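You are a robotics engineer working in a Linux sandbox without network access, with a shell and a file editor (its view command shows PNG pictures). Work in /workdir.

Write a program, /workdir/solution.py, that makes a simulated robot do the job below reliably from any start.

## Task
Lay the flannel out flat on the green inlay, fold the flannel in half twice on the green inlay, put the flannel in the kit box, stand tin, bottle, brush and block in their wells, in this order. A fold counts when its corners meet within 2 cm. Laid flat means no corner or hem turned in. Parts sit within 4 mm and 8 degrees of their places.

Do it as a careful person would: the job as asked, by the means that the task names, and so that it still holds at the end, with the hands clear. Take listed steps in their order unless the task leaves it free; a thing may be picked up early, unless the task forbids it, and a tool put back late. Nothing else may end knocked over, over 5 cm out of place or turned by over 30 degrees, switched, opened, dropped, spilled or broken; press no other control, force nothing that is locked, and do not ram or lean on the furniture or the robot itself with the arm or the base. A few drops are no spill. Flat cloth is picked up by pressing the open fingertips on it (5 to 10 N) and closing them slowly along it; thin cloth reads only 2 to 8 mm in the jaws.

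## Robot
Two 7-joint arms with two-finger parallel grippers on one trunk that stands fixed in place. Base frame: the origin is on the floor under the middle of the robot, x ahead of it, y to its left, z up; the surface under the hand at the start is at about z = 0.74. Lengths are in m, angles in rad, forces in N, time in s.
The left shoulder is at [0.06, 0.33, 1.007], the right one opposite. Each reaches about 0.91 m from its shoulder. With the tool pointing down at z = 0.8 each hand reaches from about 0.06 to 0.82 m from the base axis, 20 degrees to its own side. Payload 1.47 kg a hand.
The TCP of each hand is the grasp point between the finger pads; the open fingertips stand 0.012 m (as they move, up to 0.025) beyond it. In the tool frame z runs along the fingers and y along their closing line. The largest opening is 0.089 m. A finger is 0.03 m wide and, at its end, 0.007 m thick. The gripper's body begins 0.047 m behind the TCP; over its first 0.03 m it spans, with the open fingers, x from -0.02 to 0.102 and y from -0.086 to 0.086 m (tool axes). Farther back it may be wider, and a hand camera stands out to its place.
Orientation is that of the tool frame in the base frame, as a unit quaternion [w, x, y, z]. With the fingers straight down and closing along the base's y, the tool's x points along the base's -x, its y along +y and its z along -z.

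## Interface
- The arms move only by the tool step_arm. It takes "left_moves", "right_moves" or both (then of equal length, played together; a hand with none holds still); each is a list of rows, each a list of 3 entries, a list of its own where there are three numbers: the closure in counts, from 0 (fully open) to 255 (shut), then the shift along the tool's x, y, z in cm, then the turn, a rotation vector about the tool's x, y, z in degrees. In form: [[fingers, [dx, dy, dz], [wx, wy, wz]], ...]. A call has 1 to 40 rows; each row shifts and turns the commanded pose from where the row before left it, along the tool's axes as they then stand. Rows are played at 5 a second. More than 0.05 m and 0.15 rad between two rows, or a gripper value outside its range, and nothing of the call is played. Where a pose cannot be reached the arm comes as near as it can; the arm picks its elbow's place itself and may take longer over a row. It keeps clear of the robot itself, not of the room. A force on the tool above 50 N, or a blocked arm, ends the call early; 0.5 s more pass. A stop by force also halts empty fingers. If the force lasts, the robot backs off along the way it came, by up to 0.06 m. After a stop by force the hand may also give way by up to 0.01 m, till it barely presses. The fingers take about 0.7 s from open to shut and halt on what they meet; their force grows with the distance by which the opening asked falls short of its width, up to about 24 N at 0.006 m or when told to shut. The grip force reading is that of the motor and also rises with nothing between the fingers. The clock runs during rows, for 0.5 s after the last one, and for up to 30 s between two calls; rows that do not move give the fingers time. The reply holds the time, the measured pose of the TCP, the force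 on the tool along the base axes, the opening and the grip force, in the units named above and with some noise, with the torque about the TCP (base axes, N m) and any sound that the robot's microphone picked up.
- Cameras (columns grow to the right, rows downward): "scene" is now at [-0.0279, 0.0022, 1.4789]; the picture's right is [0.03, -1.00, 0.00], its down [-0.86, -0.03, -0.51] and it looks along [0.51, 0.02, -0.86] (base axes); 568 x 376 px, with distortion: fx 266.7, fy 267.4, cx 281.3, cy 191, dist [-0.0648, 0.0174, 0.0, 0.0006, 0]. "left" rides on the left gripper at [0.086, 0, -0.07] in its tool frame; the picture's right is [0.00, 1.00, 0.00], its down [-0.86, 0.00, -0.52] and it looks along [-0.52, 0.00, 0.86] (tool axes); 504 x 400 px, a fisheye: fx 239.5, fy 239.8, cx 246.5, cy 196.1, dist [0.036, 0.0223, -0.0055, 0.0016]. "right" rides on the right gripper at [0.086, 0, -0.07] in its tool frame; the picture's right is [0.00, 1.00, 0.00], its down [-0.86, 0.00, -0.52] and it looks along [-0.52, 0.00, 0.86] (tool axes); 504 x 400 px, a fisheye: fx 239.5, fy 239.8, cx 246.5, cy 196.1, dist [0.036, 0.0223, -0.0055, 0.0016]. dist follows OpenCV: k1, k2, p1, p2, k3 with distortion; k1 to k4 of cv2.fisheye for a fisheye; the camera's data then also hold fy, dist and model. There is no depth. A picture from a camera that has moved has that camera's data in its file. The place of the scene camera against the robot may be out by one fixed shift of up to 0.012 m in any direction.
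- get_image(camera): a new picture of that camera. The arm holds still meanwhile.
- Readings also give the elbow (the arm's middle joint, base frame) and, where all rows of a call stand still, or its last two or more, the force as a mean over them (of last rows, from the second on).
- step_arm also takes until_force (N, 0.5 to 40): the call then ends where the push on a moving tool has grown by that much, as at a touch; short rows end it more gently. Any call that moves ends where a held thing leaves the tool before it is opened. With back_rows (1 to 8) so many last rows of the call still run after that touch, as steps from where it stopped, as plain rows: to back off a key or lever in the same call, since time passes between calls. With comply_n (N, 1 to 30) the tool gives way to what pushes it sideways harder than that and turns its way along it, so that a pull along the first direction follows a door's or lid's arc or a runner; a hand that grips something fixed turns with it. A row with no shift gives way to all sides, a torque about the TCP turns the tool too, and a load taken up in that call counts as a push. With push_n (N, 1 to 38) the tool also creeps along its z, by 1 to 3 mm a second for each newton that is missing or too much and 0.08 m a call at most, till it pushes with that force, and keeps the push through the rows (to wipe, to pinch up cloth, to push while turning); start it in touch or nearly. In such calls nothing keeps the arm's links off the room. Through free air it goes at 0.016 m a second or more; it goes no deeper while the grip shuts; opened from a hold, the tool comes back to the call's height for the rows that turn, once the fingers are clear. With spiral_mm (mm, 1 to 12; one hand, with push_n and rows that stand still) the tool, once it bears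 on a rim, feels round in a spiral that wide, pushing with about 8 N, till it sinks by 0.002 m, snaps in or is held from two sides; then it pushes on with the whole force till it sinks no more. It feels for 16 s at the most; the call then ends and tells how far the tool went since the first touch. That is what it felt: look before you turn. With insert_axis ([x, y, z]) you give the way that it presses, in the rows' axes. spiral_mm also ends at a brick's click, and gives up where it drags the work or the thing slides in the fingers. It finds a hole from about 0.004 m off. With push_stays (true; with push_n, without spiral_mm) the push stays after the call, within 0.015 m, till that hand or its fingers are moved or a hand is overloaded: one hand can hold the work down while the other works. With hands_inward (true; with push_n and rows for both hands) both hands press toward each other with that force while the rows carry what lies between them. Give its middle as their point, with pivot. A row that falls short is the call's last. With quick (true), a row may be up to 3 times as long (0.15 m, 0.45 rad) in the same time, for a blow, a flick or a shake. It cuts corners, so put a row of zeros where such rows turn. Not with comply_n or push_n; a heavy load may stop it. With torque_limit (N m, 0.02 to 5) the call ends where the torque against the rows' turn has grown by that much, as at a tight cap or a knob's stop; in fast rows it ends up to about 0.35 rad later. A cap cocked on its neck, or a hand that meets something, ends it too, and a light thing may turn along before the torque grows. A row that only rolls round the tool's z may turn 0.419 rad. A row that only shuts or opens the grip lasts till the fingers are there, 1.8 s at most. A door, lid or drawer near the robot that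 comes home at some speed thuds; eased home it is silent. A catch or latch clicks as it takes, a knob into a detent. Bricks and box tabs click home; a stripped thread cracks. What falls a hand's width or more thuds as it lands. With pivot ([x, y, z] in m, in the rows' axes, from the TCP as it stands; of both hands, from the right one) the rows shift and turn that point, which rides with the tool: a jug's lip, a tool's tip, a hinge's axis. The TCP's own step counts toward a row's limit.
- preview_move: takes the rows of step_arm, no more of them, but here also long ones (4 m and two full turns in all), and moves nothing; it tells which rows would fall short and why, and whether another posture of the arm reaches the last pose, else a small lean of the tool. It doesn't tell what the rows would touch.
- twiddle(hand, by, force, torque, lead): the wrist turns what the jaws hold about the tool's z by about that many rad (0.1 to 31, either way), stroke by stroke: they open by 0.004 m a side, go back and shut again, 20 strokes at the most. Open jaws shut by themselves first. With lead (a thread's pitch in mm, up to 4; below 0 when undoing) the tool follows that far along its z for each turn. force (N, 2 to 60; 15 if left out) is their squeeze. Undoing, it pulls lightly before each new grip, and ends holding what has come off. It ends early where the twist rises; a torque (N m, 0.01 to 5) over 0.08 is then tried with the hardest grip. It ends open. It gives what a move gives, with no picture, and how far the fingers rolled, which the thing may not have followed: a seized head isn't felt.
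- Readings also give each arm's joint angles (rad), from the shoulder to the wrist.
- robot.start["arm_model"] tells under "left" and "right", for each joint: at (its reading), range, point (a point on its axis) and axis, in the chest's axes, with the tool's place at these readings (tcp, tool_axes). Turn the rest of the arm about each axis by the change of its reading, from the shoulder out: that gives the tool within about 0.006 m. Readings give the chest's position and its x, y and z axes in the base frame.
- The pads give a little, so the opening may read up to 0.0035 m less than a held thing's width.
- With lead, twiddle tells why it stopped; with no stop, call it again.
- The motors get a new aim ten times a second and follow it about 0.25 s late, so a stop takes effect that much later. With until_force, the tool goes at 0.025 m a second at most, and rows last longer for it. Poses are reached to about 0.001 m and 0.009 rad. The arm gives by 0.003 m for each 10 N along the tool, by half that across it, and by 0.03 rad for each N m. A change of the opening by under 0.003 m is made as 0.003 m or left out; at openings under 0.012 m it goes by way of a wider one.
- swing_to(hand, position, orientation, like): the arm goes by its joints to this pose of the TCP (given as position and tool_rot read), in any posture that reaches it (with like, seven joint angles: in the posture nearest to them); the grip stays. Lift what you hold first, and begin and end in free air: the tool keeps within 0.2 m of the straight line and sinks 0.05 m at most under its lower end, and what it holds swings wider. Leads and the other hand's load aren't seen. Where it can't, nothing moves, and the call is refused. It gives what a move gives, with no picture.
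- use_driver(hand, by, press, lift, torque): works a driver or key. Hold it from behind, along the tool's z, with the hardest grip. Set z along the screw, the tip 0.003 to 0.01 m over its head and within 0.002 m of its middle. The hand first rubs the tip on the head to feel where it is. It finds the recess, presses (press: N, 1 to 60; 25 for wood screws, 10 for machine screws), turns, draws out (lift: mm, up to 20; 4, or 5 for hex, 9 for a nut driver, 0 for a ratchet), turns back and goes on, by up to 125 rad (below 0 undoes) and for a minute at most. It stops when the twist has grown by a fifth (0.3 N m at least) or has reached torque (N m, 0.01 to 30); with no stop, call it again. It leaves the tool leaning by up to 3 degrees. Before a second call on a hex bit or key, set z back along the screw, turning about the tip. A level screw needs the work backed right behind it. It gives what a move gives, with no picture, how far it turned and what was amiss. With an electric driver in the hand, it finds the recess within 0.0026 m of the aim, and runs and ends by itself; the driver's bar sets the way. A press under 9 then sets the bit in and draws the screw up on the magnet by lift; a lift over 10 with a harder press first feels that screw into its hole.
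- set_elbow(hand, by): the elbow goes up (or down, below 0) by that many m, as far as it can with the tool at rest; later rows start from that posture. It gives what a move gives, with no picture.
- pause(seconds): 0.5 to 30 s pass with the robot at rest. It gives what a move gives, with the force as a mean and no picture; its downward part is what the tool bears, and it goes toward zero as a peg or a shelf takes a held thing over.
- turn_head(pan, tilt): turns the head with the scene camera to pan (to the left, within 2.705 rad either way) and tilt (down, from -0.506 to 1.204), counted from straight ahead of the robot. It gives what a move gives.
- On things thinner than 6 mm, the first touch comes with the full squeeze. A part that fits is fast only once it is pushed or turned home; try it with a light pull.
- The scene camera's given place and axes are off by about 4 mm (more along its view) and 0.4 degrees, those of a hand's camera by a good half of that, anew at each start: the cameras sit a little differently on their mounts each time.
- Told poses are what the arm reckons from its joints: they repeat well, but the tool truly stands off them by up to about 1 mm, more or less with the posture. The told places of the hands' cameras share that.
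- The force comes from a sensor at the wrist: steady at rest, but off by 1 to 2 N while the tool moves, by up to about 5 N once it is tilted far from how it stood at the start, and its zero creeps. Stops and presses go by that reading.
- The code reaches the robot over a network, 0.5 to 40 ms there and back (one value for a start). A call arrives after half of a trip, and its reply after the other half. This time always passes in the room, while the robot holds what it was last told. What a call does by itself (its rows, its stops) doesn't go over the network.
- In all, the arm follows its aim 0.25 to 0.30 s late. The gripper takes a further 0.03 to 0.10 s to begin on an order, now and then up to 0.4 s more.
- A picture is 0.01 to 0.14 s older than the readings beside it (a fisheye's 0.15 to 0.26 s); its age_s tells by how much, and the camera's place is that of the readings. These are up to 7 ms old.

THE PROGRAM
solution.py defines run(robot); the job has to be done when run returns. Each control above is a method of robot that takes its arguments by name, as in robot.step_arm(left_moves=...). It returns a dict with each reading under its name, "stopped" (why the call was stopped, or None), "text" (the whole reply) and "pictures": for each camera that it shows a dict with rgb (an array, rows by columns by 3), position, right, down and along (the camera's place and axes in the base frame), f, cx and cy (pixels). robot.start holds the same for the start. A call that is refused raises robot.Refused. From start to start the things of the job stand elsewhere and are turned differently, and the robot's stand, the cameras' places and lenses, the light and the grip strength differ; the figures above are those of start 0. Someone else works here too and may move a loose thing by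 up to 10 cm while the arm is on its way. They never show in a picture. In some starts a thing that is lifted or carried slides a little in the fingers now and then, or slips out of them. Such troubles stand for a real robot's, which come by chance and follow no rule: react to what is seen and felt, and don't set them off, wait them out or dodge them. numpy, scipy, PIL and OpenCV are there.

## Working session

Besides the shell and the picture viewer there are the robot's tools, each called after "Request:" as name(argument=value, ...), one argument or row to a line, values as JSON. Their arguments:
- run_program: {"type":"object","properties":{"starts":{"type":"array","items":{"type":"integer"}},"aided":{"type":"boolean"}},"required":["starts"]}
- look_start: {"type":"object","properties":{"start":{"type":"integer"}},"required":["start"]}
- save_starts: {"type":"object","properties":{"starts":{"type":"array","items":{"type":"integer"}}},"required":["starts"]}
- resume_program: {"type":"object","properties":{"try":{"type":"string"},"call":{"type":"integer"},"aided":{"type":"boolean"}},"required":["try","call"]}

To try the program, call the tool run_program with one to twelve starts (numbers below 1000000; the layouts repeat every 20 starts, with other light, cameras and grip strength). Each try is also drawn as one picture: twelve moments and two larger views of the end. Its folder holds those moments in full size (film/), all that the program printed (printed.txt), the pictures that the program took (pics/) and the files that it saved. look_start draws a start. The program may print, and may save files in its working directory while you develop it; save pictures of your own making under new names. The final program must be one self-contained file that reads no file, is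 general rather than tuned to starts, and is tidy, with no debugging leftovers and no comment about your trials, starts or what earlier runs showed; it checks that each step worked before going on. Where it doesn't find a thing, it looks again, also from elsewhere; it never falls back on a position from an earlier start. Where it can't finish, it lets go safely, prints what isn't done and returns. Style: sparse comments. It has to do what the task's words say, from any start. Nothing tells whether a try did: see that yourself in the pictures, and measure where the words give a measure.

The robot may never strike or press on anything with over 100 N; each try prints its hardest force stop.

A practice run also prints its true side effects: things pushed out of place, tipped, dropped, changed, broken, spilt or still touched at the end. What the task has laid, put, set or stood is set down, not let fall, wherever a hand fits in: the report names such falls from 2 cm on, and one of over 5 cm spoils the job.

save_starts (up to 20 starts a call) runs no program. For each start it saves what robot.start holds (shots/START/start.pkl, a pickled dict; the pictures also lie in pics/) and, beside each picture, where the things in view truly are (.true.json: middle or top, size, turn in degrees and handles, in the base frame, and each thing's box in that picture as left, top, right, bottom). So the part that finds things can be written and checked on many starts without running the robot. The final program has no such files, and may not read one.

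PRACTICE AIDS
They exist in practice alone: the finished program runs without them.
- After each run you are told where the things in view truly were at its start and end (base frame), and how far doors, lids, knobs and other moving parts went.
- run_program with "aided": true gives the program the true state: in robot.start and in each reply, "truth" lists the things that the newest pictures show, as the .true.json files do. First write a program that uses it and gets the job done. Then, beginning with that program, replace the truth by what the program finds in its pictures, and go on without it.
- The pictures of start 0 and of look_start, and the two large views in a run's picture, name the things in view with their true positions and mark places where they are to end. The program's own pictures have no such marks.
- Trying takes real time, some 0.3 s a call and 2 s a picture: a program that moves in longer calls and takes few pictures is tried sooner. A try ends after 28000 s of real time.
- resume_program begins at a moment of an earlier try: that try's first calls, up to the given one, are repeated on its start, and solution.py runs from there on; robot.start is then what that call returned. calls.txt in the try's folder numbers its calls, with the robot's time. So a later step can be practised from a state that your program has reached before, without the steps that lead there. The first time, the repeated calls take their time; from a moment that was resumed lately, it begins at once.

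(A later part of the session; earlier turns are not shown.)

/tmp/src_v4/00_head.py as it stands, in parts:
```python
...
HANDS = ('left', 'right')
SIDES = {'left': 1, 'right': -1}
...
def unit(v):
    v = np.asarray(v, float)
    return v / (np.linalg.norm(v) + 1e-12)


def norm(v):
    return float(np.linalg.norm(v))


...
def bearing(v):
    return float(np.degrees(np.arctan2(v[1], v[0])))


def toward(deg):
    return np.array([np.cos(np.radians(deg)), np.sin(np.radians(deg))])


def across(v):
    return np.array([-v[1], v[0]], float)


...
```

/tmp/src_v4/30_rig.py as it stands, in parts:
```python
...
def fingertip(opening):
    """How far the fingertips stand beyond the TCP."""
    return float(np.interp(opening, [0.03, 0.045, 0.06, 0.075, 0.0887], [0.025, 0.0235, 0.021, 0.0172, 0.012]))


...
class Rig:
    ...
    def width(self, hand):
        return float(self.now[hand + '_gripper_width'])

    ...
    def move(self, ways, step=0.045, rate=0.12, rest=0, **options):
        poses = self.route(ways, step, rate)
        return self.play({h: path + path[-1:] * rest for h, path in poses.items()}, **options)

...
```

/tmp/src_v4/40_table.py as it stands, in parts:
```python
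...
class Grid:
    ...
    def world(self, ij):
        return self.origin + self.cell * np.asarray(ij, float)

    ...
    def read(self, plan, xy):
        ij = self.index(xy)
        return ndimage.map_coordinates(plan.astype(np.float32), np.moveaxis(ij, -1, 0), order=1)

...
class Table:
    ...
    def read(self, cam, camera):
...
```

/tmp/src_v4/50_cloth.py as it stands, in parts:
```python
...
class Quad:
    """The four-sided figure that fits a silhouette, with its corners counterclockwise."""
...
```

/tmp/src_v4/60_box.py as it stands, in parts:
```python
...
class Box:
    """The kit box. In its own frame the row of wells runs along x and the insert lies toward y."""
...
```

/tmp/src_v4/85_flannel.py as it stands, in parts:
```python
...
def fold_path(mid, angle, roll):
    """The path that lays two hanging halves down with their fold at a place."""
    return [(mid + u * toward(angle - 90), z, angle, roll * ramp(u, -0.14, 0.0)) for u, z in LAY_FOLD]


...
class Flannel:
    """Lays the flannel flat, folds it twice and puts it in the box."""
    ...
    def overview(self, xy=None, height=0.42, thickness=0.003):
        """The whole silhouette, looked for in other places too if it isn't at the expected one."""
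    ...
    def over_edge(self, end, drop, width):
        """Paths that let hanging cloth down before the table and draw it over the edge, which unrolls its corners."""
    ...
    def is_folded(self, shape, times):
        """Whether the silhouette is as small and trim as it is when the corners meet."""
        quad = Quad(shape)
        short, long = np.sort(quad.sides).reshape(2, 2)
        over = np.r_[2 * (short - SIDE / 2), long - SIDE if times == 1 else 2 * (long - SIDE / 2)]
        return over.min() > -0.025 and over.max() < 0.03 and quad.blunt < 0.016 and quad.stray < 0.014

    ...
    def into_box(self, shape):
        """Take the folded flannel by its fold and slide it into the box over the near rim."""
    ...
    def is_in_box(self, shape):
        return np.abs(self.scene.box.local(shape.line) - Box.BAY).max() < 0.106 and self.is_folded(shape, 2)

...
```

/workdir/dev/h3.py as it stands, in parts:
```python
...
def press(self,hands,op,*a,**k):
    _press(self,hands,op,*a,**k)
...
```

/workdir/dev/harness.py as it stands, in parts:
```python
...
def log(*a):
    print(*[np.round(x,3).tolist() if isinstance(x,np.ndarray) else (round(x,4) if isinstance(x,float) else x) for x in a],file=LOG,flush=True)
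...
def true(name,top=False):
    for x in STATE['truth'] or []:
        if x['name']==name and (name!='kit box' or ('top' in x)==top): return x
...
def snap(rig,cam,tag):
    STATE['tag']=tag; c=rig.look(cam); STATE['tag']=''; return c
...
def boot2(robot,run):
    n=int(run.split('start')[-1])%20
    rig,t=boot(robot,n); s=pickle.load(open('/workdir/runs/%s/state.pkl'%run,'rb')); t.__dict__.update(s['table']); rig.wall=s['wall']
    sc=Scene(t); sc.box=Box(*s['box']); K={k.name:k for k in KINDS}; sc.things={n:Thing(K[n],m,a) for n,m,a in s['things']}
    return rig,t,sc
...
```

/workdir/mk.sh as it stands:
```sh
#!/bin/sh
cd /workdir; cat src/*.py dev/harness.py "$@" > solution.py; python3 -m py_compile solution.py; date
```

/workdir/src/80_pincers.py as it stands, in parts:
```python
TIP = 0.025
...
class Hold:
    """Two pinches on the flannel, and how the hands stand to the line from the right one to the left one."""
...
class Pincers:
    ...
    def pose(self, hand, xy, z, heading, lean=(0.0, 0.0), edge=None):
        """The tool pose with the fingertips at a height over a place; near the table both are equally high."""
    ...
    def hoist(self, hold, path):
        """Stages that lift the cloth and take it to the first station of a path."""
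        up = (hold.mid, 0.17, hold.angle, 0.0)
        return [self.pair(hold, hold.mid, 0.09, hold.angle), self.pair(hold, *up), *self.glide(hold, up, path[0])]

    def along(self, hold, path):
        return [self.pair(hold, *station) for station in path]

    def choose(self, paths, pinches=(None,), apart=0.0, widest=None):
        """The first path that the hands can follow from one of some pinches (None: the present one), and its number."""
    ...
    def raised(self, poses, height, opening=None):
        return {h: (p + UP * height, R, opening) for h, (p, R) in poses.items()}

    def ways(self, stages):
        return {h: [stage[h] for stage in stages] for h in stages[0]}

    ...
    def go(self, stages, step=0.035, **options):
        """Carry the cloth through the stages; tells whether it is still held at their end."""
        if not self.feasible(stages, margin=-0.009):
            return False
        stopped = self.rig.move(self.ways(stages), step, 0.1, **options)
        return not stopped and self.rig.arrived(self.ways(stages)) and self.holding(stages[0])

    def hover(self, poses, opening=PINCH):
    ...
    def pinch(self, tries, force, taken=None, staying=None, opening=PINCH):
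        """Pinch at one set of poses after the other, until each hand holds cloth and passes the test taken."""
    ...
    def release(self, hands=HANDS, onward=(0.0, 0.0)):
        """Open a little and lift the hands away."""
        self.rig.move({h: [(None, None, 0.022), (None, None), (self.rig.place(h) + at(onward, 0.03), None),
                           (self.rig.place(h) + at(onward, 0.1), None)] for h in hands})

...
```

View /tmp/a.png

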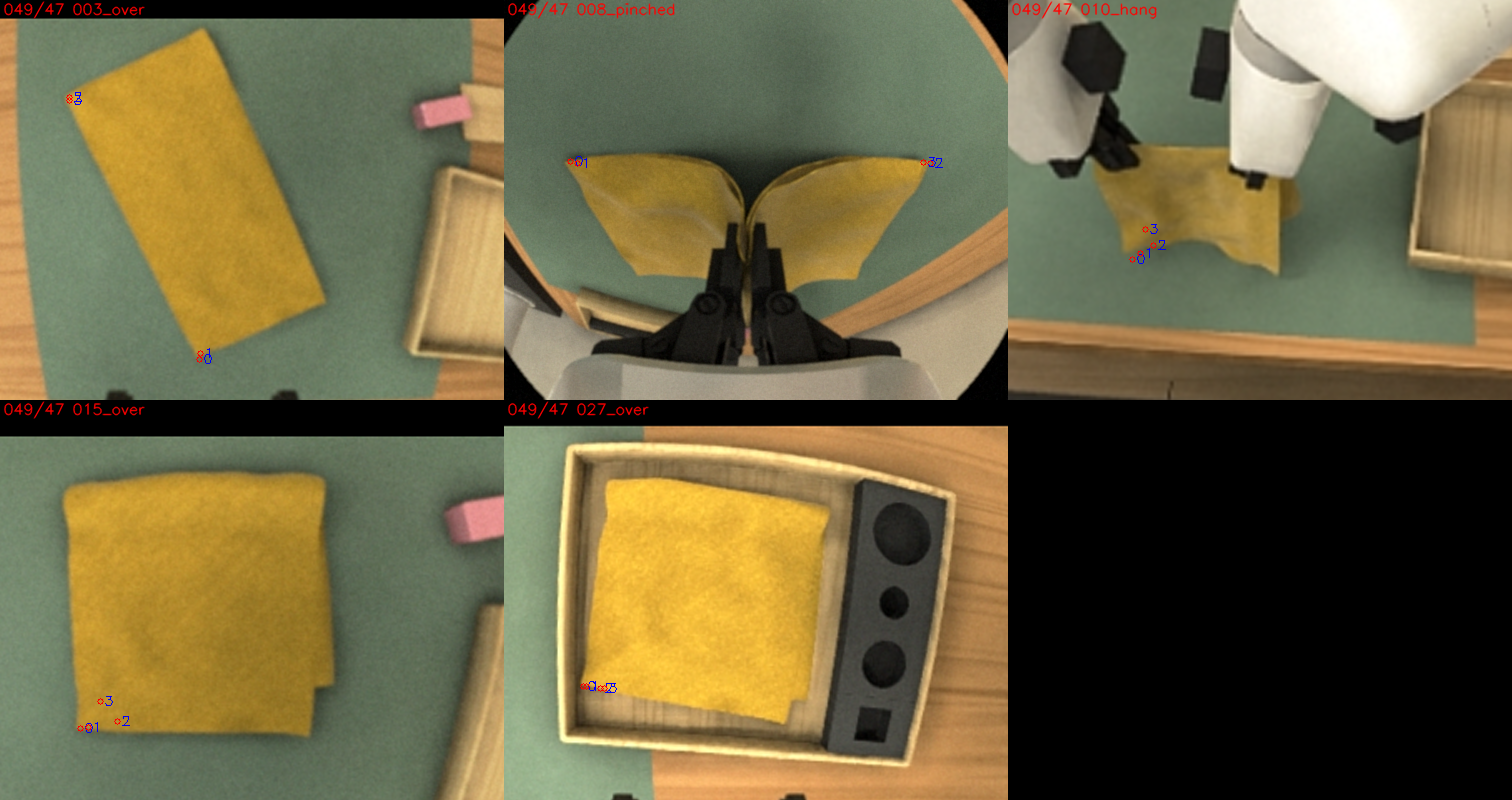

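```bash
cd /workdir && cat > dev/y1.py <<'EOF'
# fold 2 + box from a once-folded moment
P=dict(run='048_start47',W=0.075,F=10,inset=0.015,box=False,dz=-0.012,SW=0.036,far=0.144,shift=0.0,lay='flat',roll=0,grow=0.0,apart=15)
exec(open('/workdir/dev/param.py').read())
def cor(tag,rig=None):
    if rig: snap(rig,'left',tag)
    f=true('flannel')
    if not f: log(tag,None); return
    C=np.array(f['own_corners']); log('C',tag,'xy %.0f'%(1e3*max(norm((a-b)[:2]) for a in C for b in C)),np.round(1e3*(C-(0,0,.74))).astype(int).tolist()); return C
def run(robot):
    rig,t,sc=boot2(robot,P['run']); fl=Flannel(sc); hands=fl.hands; log(P)
    shape=fl.overview(fl.home+(0.01,0),0.42,0.005); C0=cor('once')
    quad = Quad(shape); A=P['apart']
    k = min(np.argsort(quad.sides)[2:], key=lambda side: -quad.middles[side] @ toward(115))
    e = across(unit(quad.middles[k - 1] - quad.middles[k - 3])); e *= np.sign(e @ toward(115))
    hem = quad.middles[k] + P['shift'] * across(e)
    ends=(hem-P['inset']*e,hem-P['far']*e); mid=fl.home+(0.09,-0.05)
    poses={h: hands.pose(h, xy, 0.003, bearing(e) + flip, -SIDES[h] * A * e) for h, xy, flip in zip(HANDS, ends, (0,180))}
    if P['lay']=='flat': paths=[[(m,z+P['dz']*(z>0.05),a,r*share) for (m,z,a,_),share in zip(fold_path(mid,90,0),(1,1,1,0.7,0.3,0))] for r in (P['roll'],P['roll']-10,0)]
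    else: paths=fl.over_edge(mid,0.135,0.19)
    path=hands.choose(paths,[poses],A)[0]; log('path',[(np.round(m,2).tolist(),round(z,3),r) for m,z,a,r in path])
    hands.hover(poses,P['W']); hands.pinch([poses],P['F'],opening=P['W'])
    C1=cor('pinched',rig); log('along hem',np.round(1e3*(C1-C0)[:,:2]@across(e)))
    hold=Hold(hands.poses(),A); hold.span+=P['grow']
    hands.go(hands.hoist(hold,path),0.03,rest=2); snap(rig,'scene','hang'); cor('hang'); snap(rig,'left','hang'); snap(rig,'right','hang')
    hands.go(hands.along(hold,path),0.028); snap(rig,'right','down'); cor('down'); hands.release(HANDS,(0.02,0))
    shape=fl.overview(mid-(0.055,0),0.26,0.008); cor('fold2'); fl.is_folded(shape,2)
    if P['box']:
        fl.into_box(shape); shape=fl.overview(sc.box.world(Box.BAY),0.3,0.016); cor('box'); fl.is_in_box(shape)
    print(*[l for l in open('log.txt') if not l.startswith(('#','   ','{','C once','VIEW 3'))],sep='')
EOF
echo "P.update(lay='edge',shift=0.002)" > dev/param.py; ./mk.sh dev/h2.py dev/h3.py dev/y1.py
```

```text
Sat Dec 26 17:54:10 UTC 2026
```

Request:
resume_program(
  try="048_start47",
  call=103,
  aided=true,
)

```text
start 47: the program ran to its end; ended at 220 s after 18 calls; force stops 0; side effects: none; picture: runs/050_start47/film.png
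truly, at the start (base frame, m): flannel middle [0.433, 0.14, 0.756], its own corners [[0.543, 0.164, 0.741], [0.435, 0.138, 0.741], [0.283, 0.102, 0.741], [0.439, 0.207, 0.741]], 25% lying open; green inlay top [0.47, 0.15, 0.74], turned -90.0 degrees; kit box top [0.402, -0.146, 0.746], turned 175.0 degrees; kit box middle [0.4, -0.179, 0.755], turned 175.0 degrees; polish tin middle [0.594, -0.255, 0.763], turned -42.0 degrees; cleaner bottle middle [0.598, -0.379, 0.751], turned -172.0 degrees; round brush middle [0.594, -0.171, 0.773], turned -83.0 degrees; buffing block middle [0.576, -0.051, 0.752], turned 109.0 degrees; small goods board middle [0.598, -0.207, 0.743], turned -83.0 degrees
truly, at the end (base frame, m): flannel middle [0.505, 0.151, 0.743], its own corners [[0.439, 0.233, 0.75], [0.442, 0.229, 0.746], [0.415, 0.216, 0.742], [0.433, 0.224, 0.743]], 27% lying open; green inlay top [0.47, 0.15, 0.74], turned -90.0 degrees; kit box top [0.402, -0.146, 0.746], turned 175.0 degrees; kit box middle [0.4, -0.179, 0.755], turned 175.0 degrees; polish tin middle [0.594, -0.255, 0.763], turned -42.0 degrees; cleaner bottle middle [0.598, -0.379, 0.751], turned -172.0 degrees; round brush middle [0.594, -0.171, 0.773], turned -83.0 degrees; buffing block middle [0.576, -0.051, 0.752], turned 109.0 degrees; small goods board middle [0.598, -0.207, 0.743], turned -83.0 degrees
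path [([0.17, 0.15], 0.195, 10), ([0.17, 0.15], 0.085, 10), ([0.26, 0.15], 0.074, 7.0), ([0.34, 0.15], 0.034, 3.0), ([0.52, 0.15], 0.028, 0), ([0.55, 0.15], 0.006, 0)]
PINCH 7 True [0.0032, 0.0032]
C pinched xy 230 [[340, 237, 6], [346, 237, 4], [552, 327, 1], [545, 326, 4]]
along hem [-54.0, -54.0, 34.0, 37.0]
C hang xy 27 [[152, 233, 80], [158, 227, 80], [163, 212, 50], [177, 223, 65]]
C down xy 29 [[438, 234, 9], [442, 229, 6], [416, 216, 2], [433, 224, 2]]
VIEW 18 area 0.27 sides [152, 171, 166, 154] diag [232, 222] blunt 17 stray 14 | open 0.27 d [6, 30, 20, 13, 30, 11] 
C fold2 xy 30 [[439, 233, 10], [442, 229, 6], [415, 216, 2], [433, 224, 3]]
FOLDED 2 False
```

```bash
cd /workdir; echo "P.update(lay='flat',roll=40,shift=0.002)" > dev/param.py
```

```text
(no output)
```

Request:
resume_program(
  try="048_start47",
  call=103,
  aided=true,
)

```text
start 47: the program ran to its end; ended at 221 s after 18 calls; force stops 0; side effects: none; picture: runs/051_start47/film.png
truly, at the start (base frame, m): flannel middle [0.433, 0.14, 0.756], its own corners [[0.543, 0.164, 0.741], [0.435, 0.138, 0.741], [0.283, 0.102, 0.741], [0.439, 0.207, 0.741]], 25% lying open; green inlay top [0.47, 0.15, 0.74], turned -90.0 degrees; kit box top [0.402, -0.146, 0.746], turned 175.0 degrees; kit box middle [0.4, -0.179, 0.755], turned 175.0 degrees; polish tin middle [0.594, -0.255, 0.763], turned -42.0 degrees; cleaner bottle middle [0.598, -0.379, 0.751], turned -172.0 degrees; round brush middle [0.594, -0.171, 0.773], turned -83.0 degrees; buffing block middle [0.576, -0.051, 0.752], turned 109.0 degrees; small goods board middle [0.598, -0.207, 0.743], turned -83.0 degrees
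truly, at the end (base frame, m): flannel middle [0.504, 0.152, 0.744], its own corners [[0.437, 0.235, 0.749], [0.437, 0.229, 0.748], [0.412, 0.215, 0.744], [0.441, 0.231, 0.741]], 27% lying open; green inlay top [0.47, 0.15, 0.74], turned -90.0 degrees; kit box top [0.402, -0.146, 0.746], turned 175.0 degrees; kit box middle [0.4, -0.179, 0.755], turned 175.0 degrees; polish tin middle [0.594, -0.255, 0.763], turned -42.0 degrees; cleaner bottle middle [0.598, -0.379, 0.751], turned -172.0 degrees; round brush middle [0.594, -0.171, 0.773], turned -83.0 degrees; buffing block middle [0.576, -0.051, 0.752], turned 109.0 degrees; small goods board middle [0.598, -0.207, 0.743], turned -83.0 degrees
path [([0.31, 0.15], 0.163, 40), ([0.31, 0.15], 0.138, 40), ([0.41, 0.15], 0.103, 40), ([0.48, 0.15], 0.058, 28.0), ([0.53, 0.15], 0.033, 12.0), ([0.55, 0.15], 0.008, 0)]
PINCH 7 True [0.004, 0.0027]
C pinched xy 230 [[337, 241, 6], [341, 239, 4], [550, 328, 1], [544, 327, 3]]
along hem [-53.0, -50.0, 35.0, 38.0]
C hang xy 36 [[272, 234, 59], [283, 229, 54], [299, 212, 18], [306, 222, 36]]
C down xy 33 [[438, 235, 7], [437, 229, 6], [412, 215, 3], [441, 231, 1]]
VIEW 18 area 0.27 sides [179, 161, 156, 156] diag [225, 235] blunt 18 stray 15 | open 0.27 d [6, 29, 33, 10, 32, 8] 
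C fold2 xy 33 [[437, 235, 9], [437, 229, 8], [412, 215, 4], [441, 231, 1]]
FOLDED 2 False
```

```bash
cd /workdir; python dev/pv.py '050_*,051_*' 4 0.8 hang down over
```

```text
(no output)
```

View /tmp/a.png

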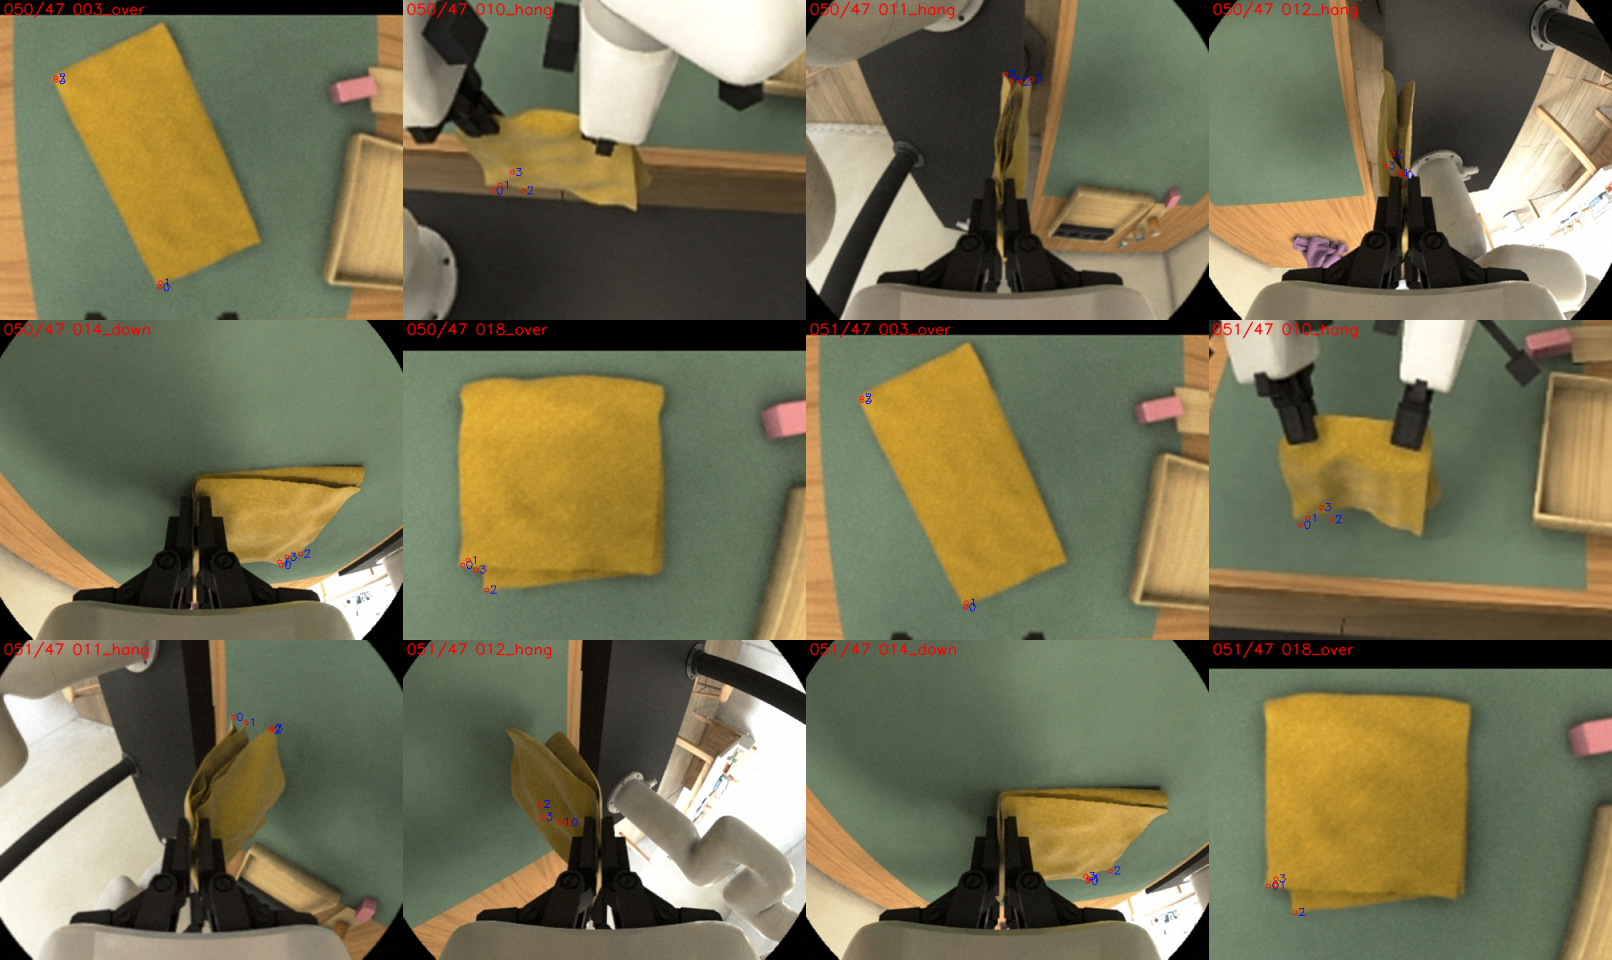

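```bash
cd /workdir
python - <<'EOF'
s=open('/workdir/dev/y1.py').read()
s=s.replace("grow=0.0,apart=15)","grow=0.0,apart=15,stop=0.018,up=0.012,endroll=0,x=0.09)")
s=s.replace("hands.hover(poses,P['W']); hands.pinch([poses],P['F'],opening=P['W'])","""W=P['W']; hands.hover(poses,W); rig.move(hands.ways([hands.raised(poses,0.03,W),hands.raised(poses,fingertip(W)-TIP)]),0.03)
    hands.press(HANDS,[W,W,*np.linspace(W,P['stop'],7)],P['F']); snap(rig,'left','ridge'); snap(rig,'right','ridge')
    now=hands.poses(); rig.move(hands.ways([hands.raised(now,P['up'])]*2+[hands.raised(now,P['up'],0.0)]*3+[hands.raised(now,0.045)]*2)); log('widths',[rig.width(h) for h in HANDS],[rig.now[h+'_finger_force'] for h in HANDS])""")
s=s.replace("[[(m,z+P['dz']*(z>0.05),a,r*share) for (m,z,a,_),share in zip(fold_path(mid,90,0),(1,1,1,0.7,0.3,0))] for r in (P['roll'],P['roll']-10,0)]","[[(m,z+P['dz']*(z>0.05),a,P['roll']*(1-u)+r*u) for (m,z,a,_),u in zip(fold_path(mid,90,0),(0,0,0.3,0.7,1,1))] for r in (P['endroll'],P['endroll']-10,P['endroll']-20,0)]")
s=s.replace("mid=fl.home+(0.09,-0.05)","mid=fl.home+(P['x'],-0.05)")
s=s.replace("snap(rig,'scene','hang'); cor('hang'); snap(rig,'left','hang'); snap(rig,'right','hang')","cor('hang',rig)")
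s=s.replace(" snap(rig,'right','down'); cor('down');","")
open('/workdir/dev/y1.py','w').write(s)
EOF
echo "P.update(W=0.07,roll=10,endroll=35,x=0.06)" > dev/param.py; ./mk.sh dev/h2.py dev/h3.py dev/y1.py
```

```text
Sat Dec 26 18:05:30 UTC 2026
```

Request:
resume_program(
  try="048_start47",
  call=103,
  aided=true,
)

```text
start 47: the program ran to its end; ended at 215 s after 17 calls; force stops 0; side effects: none; picture: runs/052_start47/film.png
truly, at the start (base frame, m): flannel middle [0.433, 0.14, 0.756], its own corners [[0.543, 0.164, 0.741], [0.435, 0.138, 0.741], [0.283, 0.102, 0.741], [0.439, 0.207, 0.741]], 25% lying open; green inlay top [0.47, 0.15, 0.74], turned -90.0 degrees; kit box top [0.402, -0.146, 0.746], turned 175.0 degrees; kit box middle [0.4, -0.179, 0.755], turned 175.0 degrees; polish tin middle [0.594, -0.255, 0.763], turned -42.0 degrees; cleaner bottle middle [0.598, -0.379, 0.751], turned -172.0 degrees; round brush middle [0.594, -0.171, 0.773], turned -83.0 degrees; buffing block middle [0.576, -0.051, 0.752], turned 109.0 degrees; small goods board middle [0.598, -0.207, 0.743], turned -83.0 degrees
truly, at the end (base frame, m): flannel middle [0.465, 0.155, 0.743], its own corners [[0.394, 0.233, 0.752], [0.396, 0.229, 0.749], [0.381, 0.226, 0.743], [0.398, 0.233, 0.743]], 26% lying open; green inlay top [0.47, 0.15, 0.74], turned -90.0 degrees; kit box top [0.402, -0.146, 0.746], turned 175.0 degrees; kit box middle [0.4, -0.179, 0.755], turned 175.0 degrees; polish tin middle [0.594, -0.255, 0.763], turned -42.0 degrees; cleaner bottle middle [0.598, -0.379, 0.751], turned -172.0 degrees; round brush middle [0.594, -0.171, 0.773], turned -83.0 degrees; buffing block middle [0.576, -0.051, 0.752],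 turned 109.0 degrees; small goods board middle [0.598, -0.207, 0.743], turned -83.0 degrees
path [([0.28, 0.15], 0.163, 10), ([0.28, 0.15], 0.138, 10), ([0.38, 0.15], 0.103, 14.5), ([0.45, 0.15], 0.058, 20.5), ([0.5, 0.15], 0.033, 25), ([0.52, 0.15], 0.008, 25)]
widths [0.0172, 0.0176] [0.0, 0.1]
C pinched xy 265 [[317, 225, 6], [323, 225, 4], [559, 334, 1], [555, 333, 4]]
along hem [-28.0, -28.0, 25.0, 25.0]
C hang xy 33 [[254, 236, 42], [262, 230, 40], [274, 226, 20], [287, 231, 34]]
VIEW 17 area 0.27 sides [158, 153, 165, 158] diag [223, 226] blunt 8 stray 5 | open 0.26 d [5, 16, 18, 10, 17, 7] 
C fold2 xy 18 [[394, 233, 12], [396, 229, 9], [381, 226, 3], [398, 233, 3]]
FOLDED 2 True
```

```bash
cd /workdir; python dev/pv.py '052_*' 3 1 ridge pinched hang over;  grep -v "^   " runs/052_start47/log.txt | cut -c1-200 | sed -n 7,16p
```

```text
path [([0.28, 0.15], 0.163, 10), ([0.28, 0.15], 0.138, 10), ([0.38, 0.15], 0.103, 14.5), ([0.45, 0.15], 0.058, 20.5), ([0.5, 0.15], 0.033, 25), ([0.52, 0.15], 0.008, 25)]
# 4 step_arm  t=195.9 (6)   l [0.445, 0.2567, 0.8611] F[0.0, -0.3, 0.1] w0.0703/0.1 r [0.4932, 0.1555, 0.8635] F[-0.4, -1.0, -0.3] w0.0699/0.1
# 5 step_arm  t=197.5 (5)   l [0.4451, 0.2572, 0.7642] F[0.3, 0.0, 0.1] w0.0703/0.0 r [0.4935, 0.1551, 0.7649] F[-0.2, -0.6, -0.3] w0.0699/0.0
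# 6 step_arm  t=200.6 (25)   l [0.4467, 0.2569, 0.7695] F[-1.3, 0.0, 10.6] w0.0176/1.7 r [0.493, 0.158, 0.7702] F[-1.7, -1.6, 10.7] w0.0185/1.0
# 7 get_image left t=None (2)  
# 8 get_image right t=None (3)  
# 9 step_arm  t=201.5 (7) stopped in row 2 (left hand): the held thing left the tool; the commanded pose is now the measured one  l [0.4444, 0.2572, 0.776] F[-0.1, 0.0, -0.2] w0.0172/0.0 r [0.4925, 0.
widths [0.0172, 0.0176] [0.0, 0.1]
# 10 get_image left t=None (3)  
C pinched xy 265 [[317, 225, 6], [323, 225, 4], [559, 334, 1], [555, 333, 4]]
```

View /tmp/a.png

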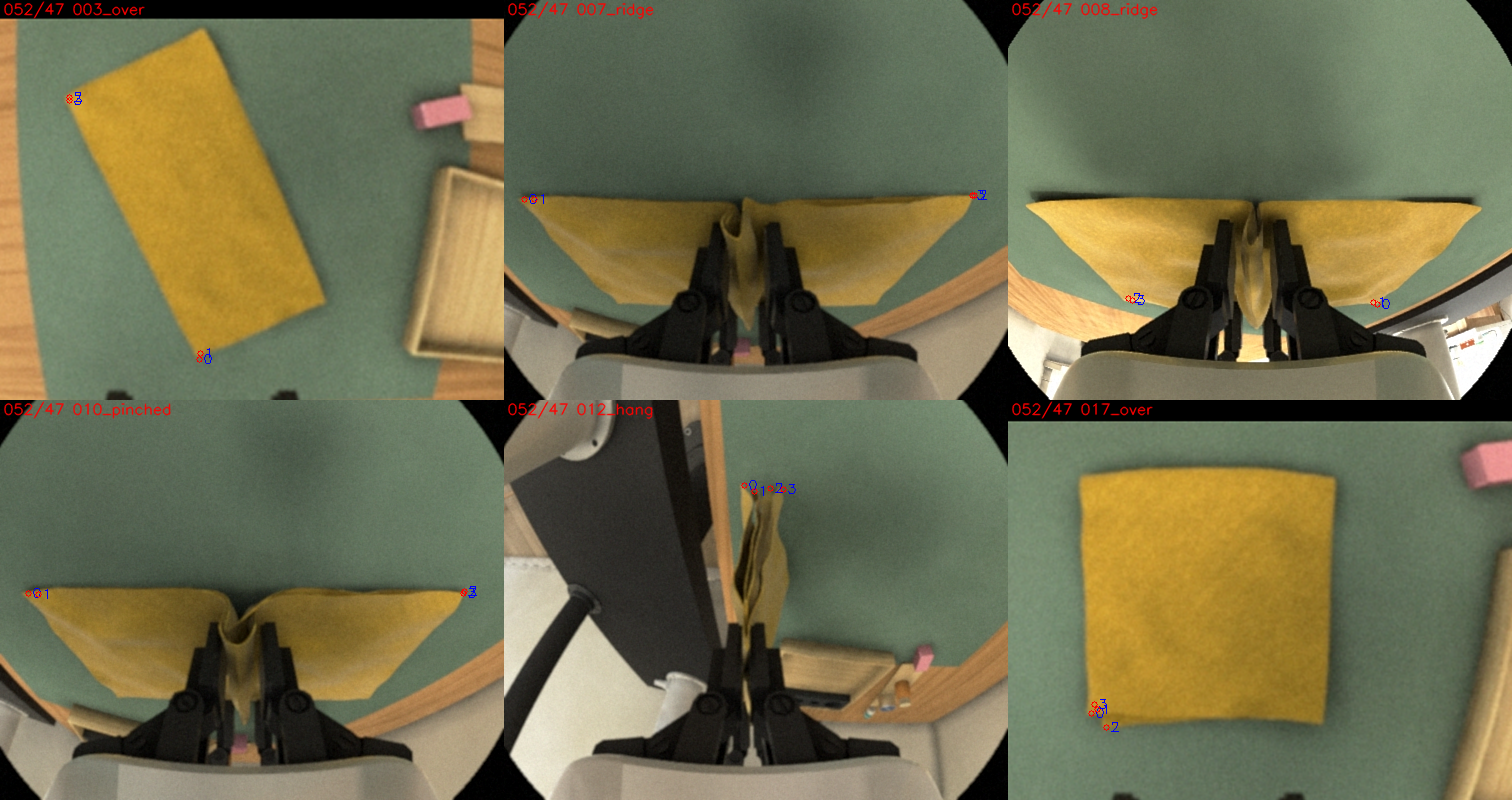

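```bash
cd /workdir && cat > /tmp/f1.py <<'EOF'
import pickle,glob,numpy as np,re
for d in sorted(glob.glob('runs/04[78]_*')):
    for f in sorted(glob.glob(d+'/p*_over.pkl')):
        t=pickle.load(open(f,'rb'))['truth'] or []
        x=[x for x in t if x['name']=='flannel']
        if not x: continue
        C=np.array(x[0]['own_corners'])*1e3; e=np.array([np.cos(np.radians(25)),np.sin(np.radians(25))]); n=np.array([-e[1],e[0]])
        u=C[:,:2]@e; o=np.argsort(u)
        if 0.45<x[0]['lies_open']<0.55 and u[o[1]]-u[o[0]]<25 and u[o[3]]-u[o[2]]<25 and u[o[2]]-u[o[1]]>280:
            r=[]
            for pair in (o[:2],o[2:]):
                lo,hi=sorted(pair,key=lambda i:C[i,2]); dd=C[hi,:2]-C[lo,:2]; r.append('along %5.1f out %5.1f z %d,%d'%(dd@e,dd@n,C[lo,2]-740,C[hi,2]-740))
            print(d[5:],f[-12:-9],'near:',r[0],' far:',r[1])
        if 0.23<x[0]['lies_open']<0.3 and np.ptp(C[:,:2],axis=0).max()<70 and x[0]['top_z']<0.775:
            o=np.argsort(-C[:,2]); print('      twice',f[-12:-9],np.round(C[o]-np.r_[C[:,:2].mean(0),740]).astype(int).tolist(),np.round(x[0]['centre'],2))
EOF
python /tmp/f1.py
```

```text
047_start23 162 near: along  -0.9 out   0.4 z 1,4  far: along  -1.5 out   4.0 z 1,3
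      twice 175 [[-2, 2, 9], [14, 6, 5], [-5, -10, 1], [-6, 2, 1]] [0.49 0.1  0.74]
      twice 178 [[-2, 2, 9], [14, 6, 5], [-5, -10, 1], [-6, 2, 1]] [0.49 0.1  0.74]
      twice 191 [[5, 1, 16], [-5, 2, 11], [11, 0, 10], [-10, -4, 9]] [ 0.36 -0.33  0.75]
047_start24 159 near: along  -6.3 out   3.0 z 2,9  far: along   2.0 out  -7.6 z 2,8
      twice 183 [[-22, 4, 9], [-15, 0, 4], [40, -14, 1], [-2, 10, 1]] [0.5  0.12 0.75]
      twice 186 [[-22, 4, 9], [-15, 0, 4], [40, -14, 1], [-2, 10, 1]] [0.5  0.12 0.75]
047_start27 220 near: along   2.7 out   1.0 z 1,10  far: along  -7.2 out   1.1 z 1,16
      twice 232 [[6, 2, 12], [-7, 0, 5], [-6, -2, 2], [6, 1, 1]] [0.49 0.15 0.74]
      twice 235 [[6, 2, 12], [-7, 0, 5], [-6, -2, 2], [6, 1, 1]] [0.49 0.15 0.74]
      twice 247 [[11, -2, 17], [-5, 0, 12], [-6, 0, 10], [0, 0, 7]] [ 0.4  -0.14  0.75]
047_start32 131 near: along  -9.1 out -10.1 z 11,13  far: along  -7.3 out   3.4 z 2,4
      twice 143 [[-7, -5, 17], [-6, -5, 16], [-5, 1, 4], [18, 10, 1]] [0.49 0.17 0.74]
      twice 146 [[-7, -5, 17], [-6, -5, 16], [-5, 1, 4], [18, 10, 1]] [0.49 0.17 0.74]
047_start36 209 near: along   7.9 out  -9.2 z 3,20  far: along   3.5 out   2.8 z 1,5
      twice 221 [[2, -7, 23], [-6, 4, 5], [-3, 0, 4], [6, 2, 1]] [0.53 0.07 0.74]
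      twice 224 [[2, -7, 23], [-6, 4, 5], [-3, 0, 4], [6, 2, 1]] [0.53 0.07 0.74]
      twice 237 [[5, -8, 31], [-2, 6, 15], [-3, 0, 13], [0, 1, 9]] [ 0.47 -0.3   0.75]
047_start38 314 near: along   4.4 out -12.0 z 7,10  far: along   4.4 out -12.0 z 1,3
      twice 326 [[0, 4, 11], [-6, 12, 7], [-3, -8, 1], [8, -8, 1]] [0.49 0.07 0.74]
      twice 329 [[0, 4, 11], [-6, 12, 7], [-3, -8, 1], [8, -8, 1]] [0.49 0.07 0.74]
      twice 341 [[5, 10, 16], [-6, 11, 14], [0, -4, 9], [2, -16, 8]] [ 0.36 -0.22  0.75]
047_start39 289 near: along  14.4 out  -2.3 z 3,19  far: along   6.2 out   1.5 z 3,5
      twice 302 [[4, -4, 23], [-6, 1, 10], [-4, -2, 6], [6, 4, 4]] [0.5  0.12 0.74]
      twice 305 [[4, -4, 23], [-6, 1, 10], [-4, -2, 6], [6, 4, 4]] [0.5  0.12 0.74]
      twice 317 [[11, 0, 29], [-5, 1, 17], [-4, -2, 12], [-3, 0, 10]] [ 0.41 -0.16  0.75]
048_start41 122 near: along  -2.8 out   3.5 z 1,5  far: along  -1.8 out   0.8 z 1,5
      twice 134 [[-8, -3, 15], [21, 9, 5], [-9, -8, 4], [-5, 2, 3]] [0.49 0.11 0.74]
      twice 137 [[-8, -3, 15], [21, 9, 5], [-9, -8, 4], [-5, 2, 3]] [0.49 0.11 0.74]
      twice 149 [[-1, 3, 16], [20, 7, 10], [-12, -10, 8], [-8, 1, 7]] [ 0.42 -0.17  0.75]
048_start46 161 near: along  -3.0 out  -4.1 z 6,10  far: along   6.2 out -12.8 z 3,7
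      twice 179 [[-20, -25, 11], [-22, -34, 2], [26, 25, 1], [16, 33, 1]] [0.58 0.12 0.74]
048_start47 103 near: along  -5.0 out   3.4 z 4,6  far: along  -3.6 out   1.7 z 1,3
      twice 115 [[0, -1, 12], [-2, -5, 9], [-2, 5, 4], [4, 2, 2]] [0.48 0.15 0.74]
      twice 118 [[0, -1, 12], [-2, -5, 9], [-2, 5, 4], [4, 2, 2]] [0.48 0.15 0.74]
048_start54 115 near: along  -7.3 out   3.4 z 1,4  far: along  -6.9 out   6.5 z 7,8
      twice 133 [[32, 14, 6], [-12, 1, 4], [-10, -6, 1], [-11, -9, 1]] [0.5  0.17 0.74]
      twice 136 [[32, 14, 6], [-12, 1, 4], [-10, -6, 1], [-11, -9, 1]] [0.5  0.17 0.74]
048_start57 102 near: along  -2.3 out   2.2 z 2,12  far: along  -4.0 out  -1.5 z 1,2
048_start58 168 near: along  -2.4 out   6.6 z 1,3  far: along  -1.0 out   2.7 z 1,4
      twice 186 [[1, 7, 7], [-14, -13, 7], [8, 5, 1], [6, 1, 1]] [0.49 0.07 0.74]
      twice 189 [[1, 7, 7], [-14, -13, 7], [8, 5, 1], [6, 1, 1]] [0.49 0.07 0.74]
```

```bash
cd /workdir && cat dev/k.py && python dev/k.py 048 2
```

```text
exec(open('/workdir/dev/off.py').read())
# every last cone before a two-hand lay, with the result
import re
ims=[];lb=[]
for run in [x for r in sys.argv[1].split(',') for x in sorted(glob.glob('runs/%s_start*'%r),key=lambda s:int(s.split('start')[-1]))]:
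    n=int(run.split('start')[-1]); g=np.array(truth(n%20)['green inlay']['top'][:2]); grid=Grid(g-[0.26,0.25],g+[0.23,0.29],0.0016)
    L=open(run+'/log.txt').read().split('\n'); calls=[int(l.split()[1]) for l in L if l.startswith('VIEW')]; cones=[int(f.split('/')[-1][1:4]) for f in sorted(glob.glob(run+'/p*cone.pkl'))]
    def im(c):
        d=pickle.load(open(glob.glob(run+'/p%03d_*'%c)[0],'rb')); i=plan_img(grid,Cam(d['pic']))
        for x in d['truth'] or []:
            if x['name']=='flannel':
                for k,p in enumerate(x['own_corners']): cv2.circle(i,ppx(grid,p),4,(0,0,255),1); cv2.putText(i,str(k),np.add(ppx(grid,p),4),0,0.5,(255,0,0))
        return i
    k=0
    for a,b in zip(calls,calls[1:]):
        cs=[c for c in cones if a<c<b]
        if not cs or k>=int(sys.argv[2]): continue
        k+=1; i=im(cs[-1])
        for l in L:
            m=re.match(r'# (\d+) step_arm.*(r) \[([-.\d]+), ([-.\d]+), ([.\d]+)\]',l)
            if m and cs[-1]<int(m[1])<b and float(m[5])<0.775: cv2.drawMarker(i,ppx(grid,np.array([float(m[3]),float(m[4])])),(255,255,255),0,12,2); break
        ims+=[i,im(b)]; lb+=['%s_%d/%d'%(run[5:8],n,cs[-1]),'']
sheet(ims,8,"/tmp/a.png",lb,0.75)
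```

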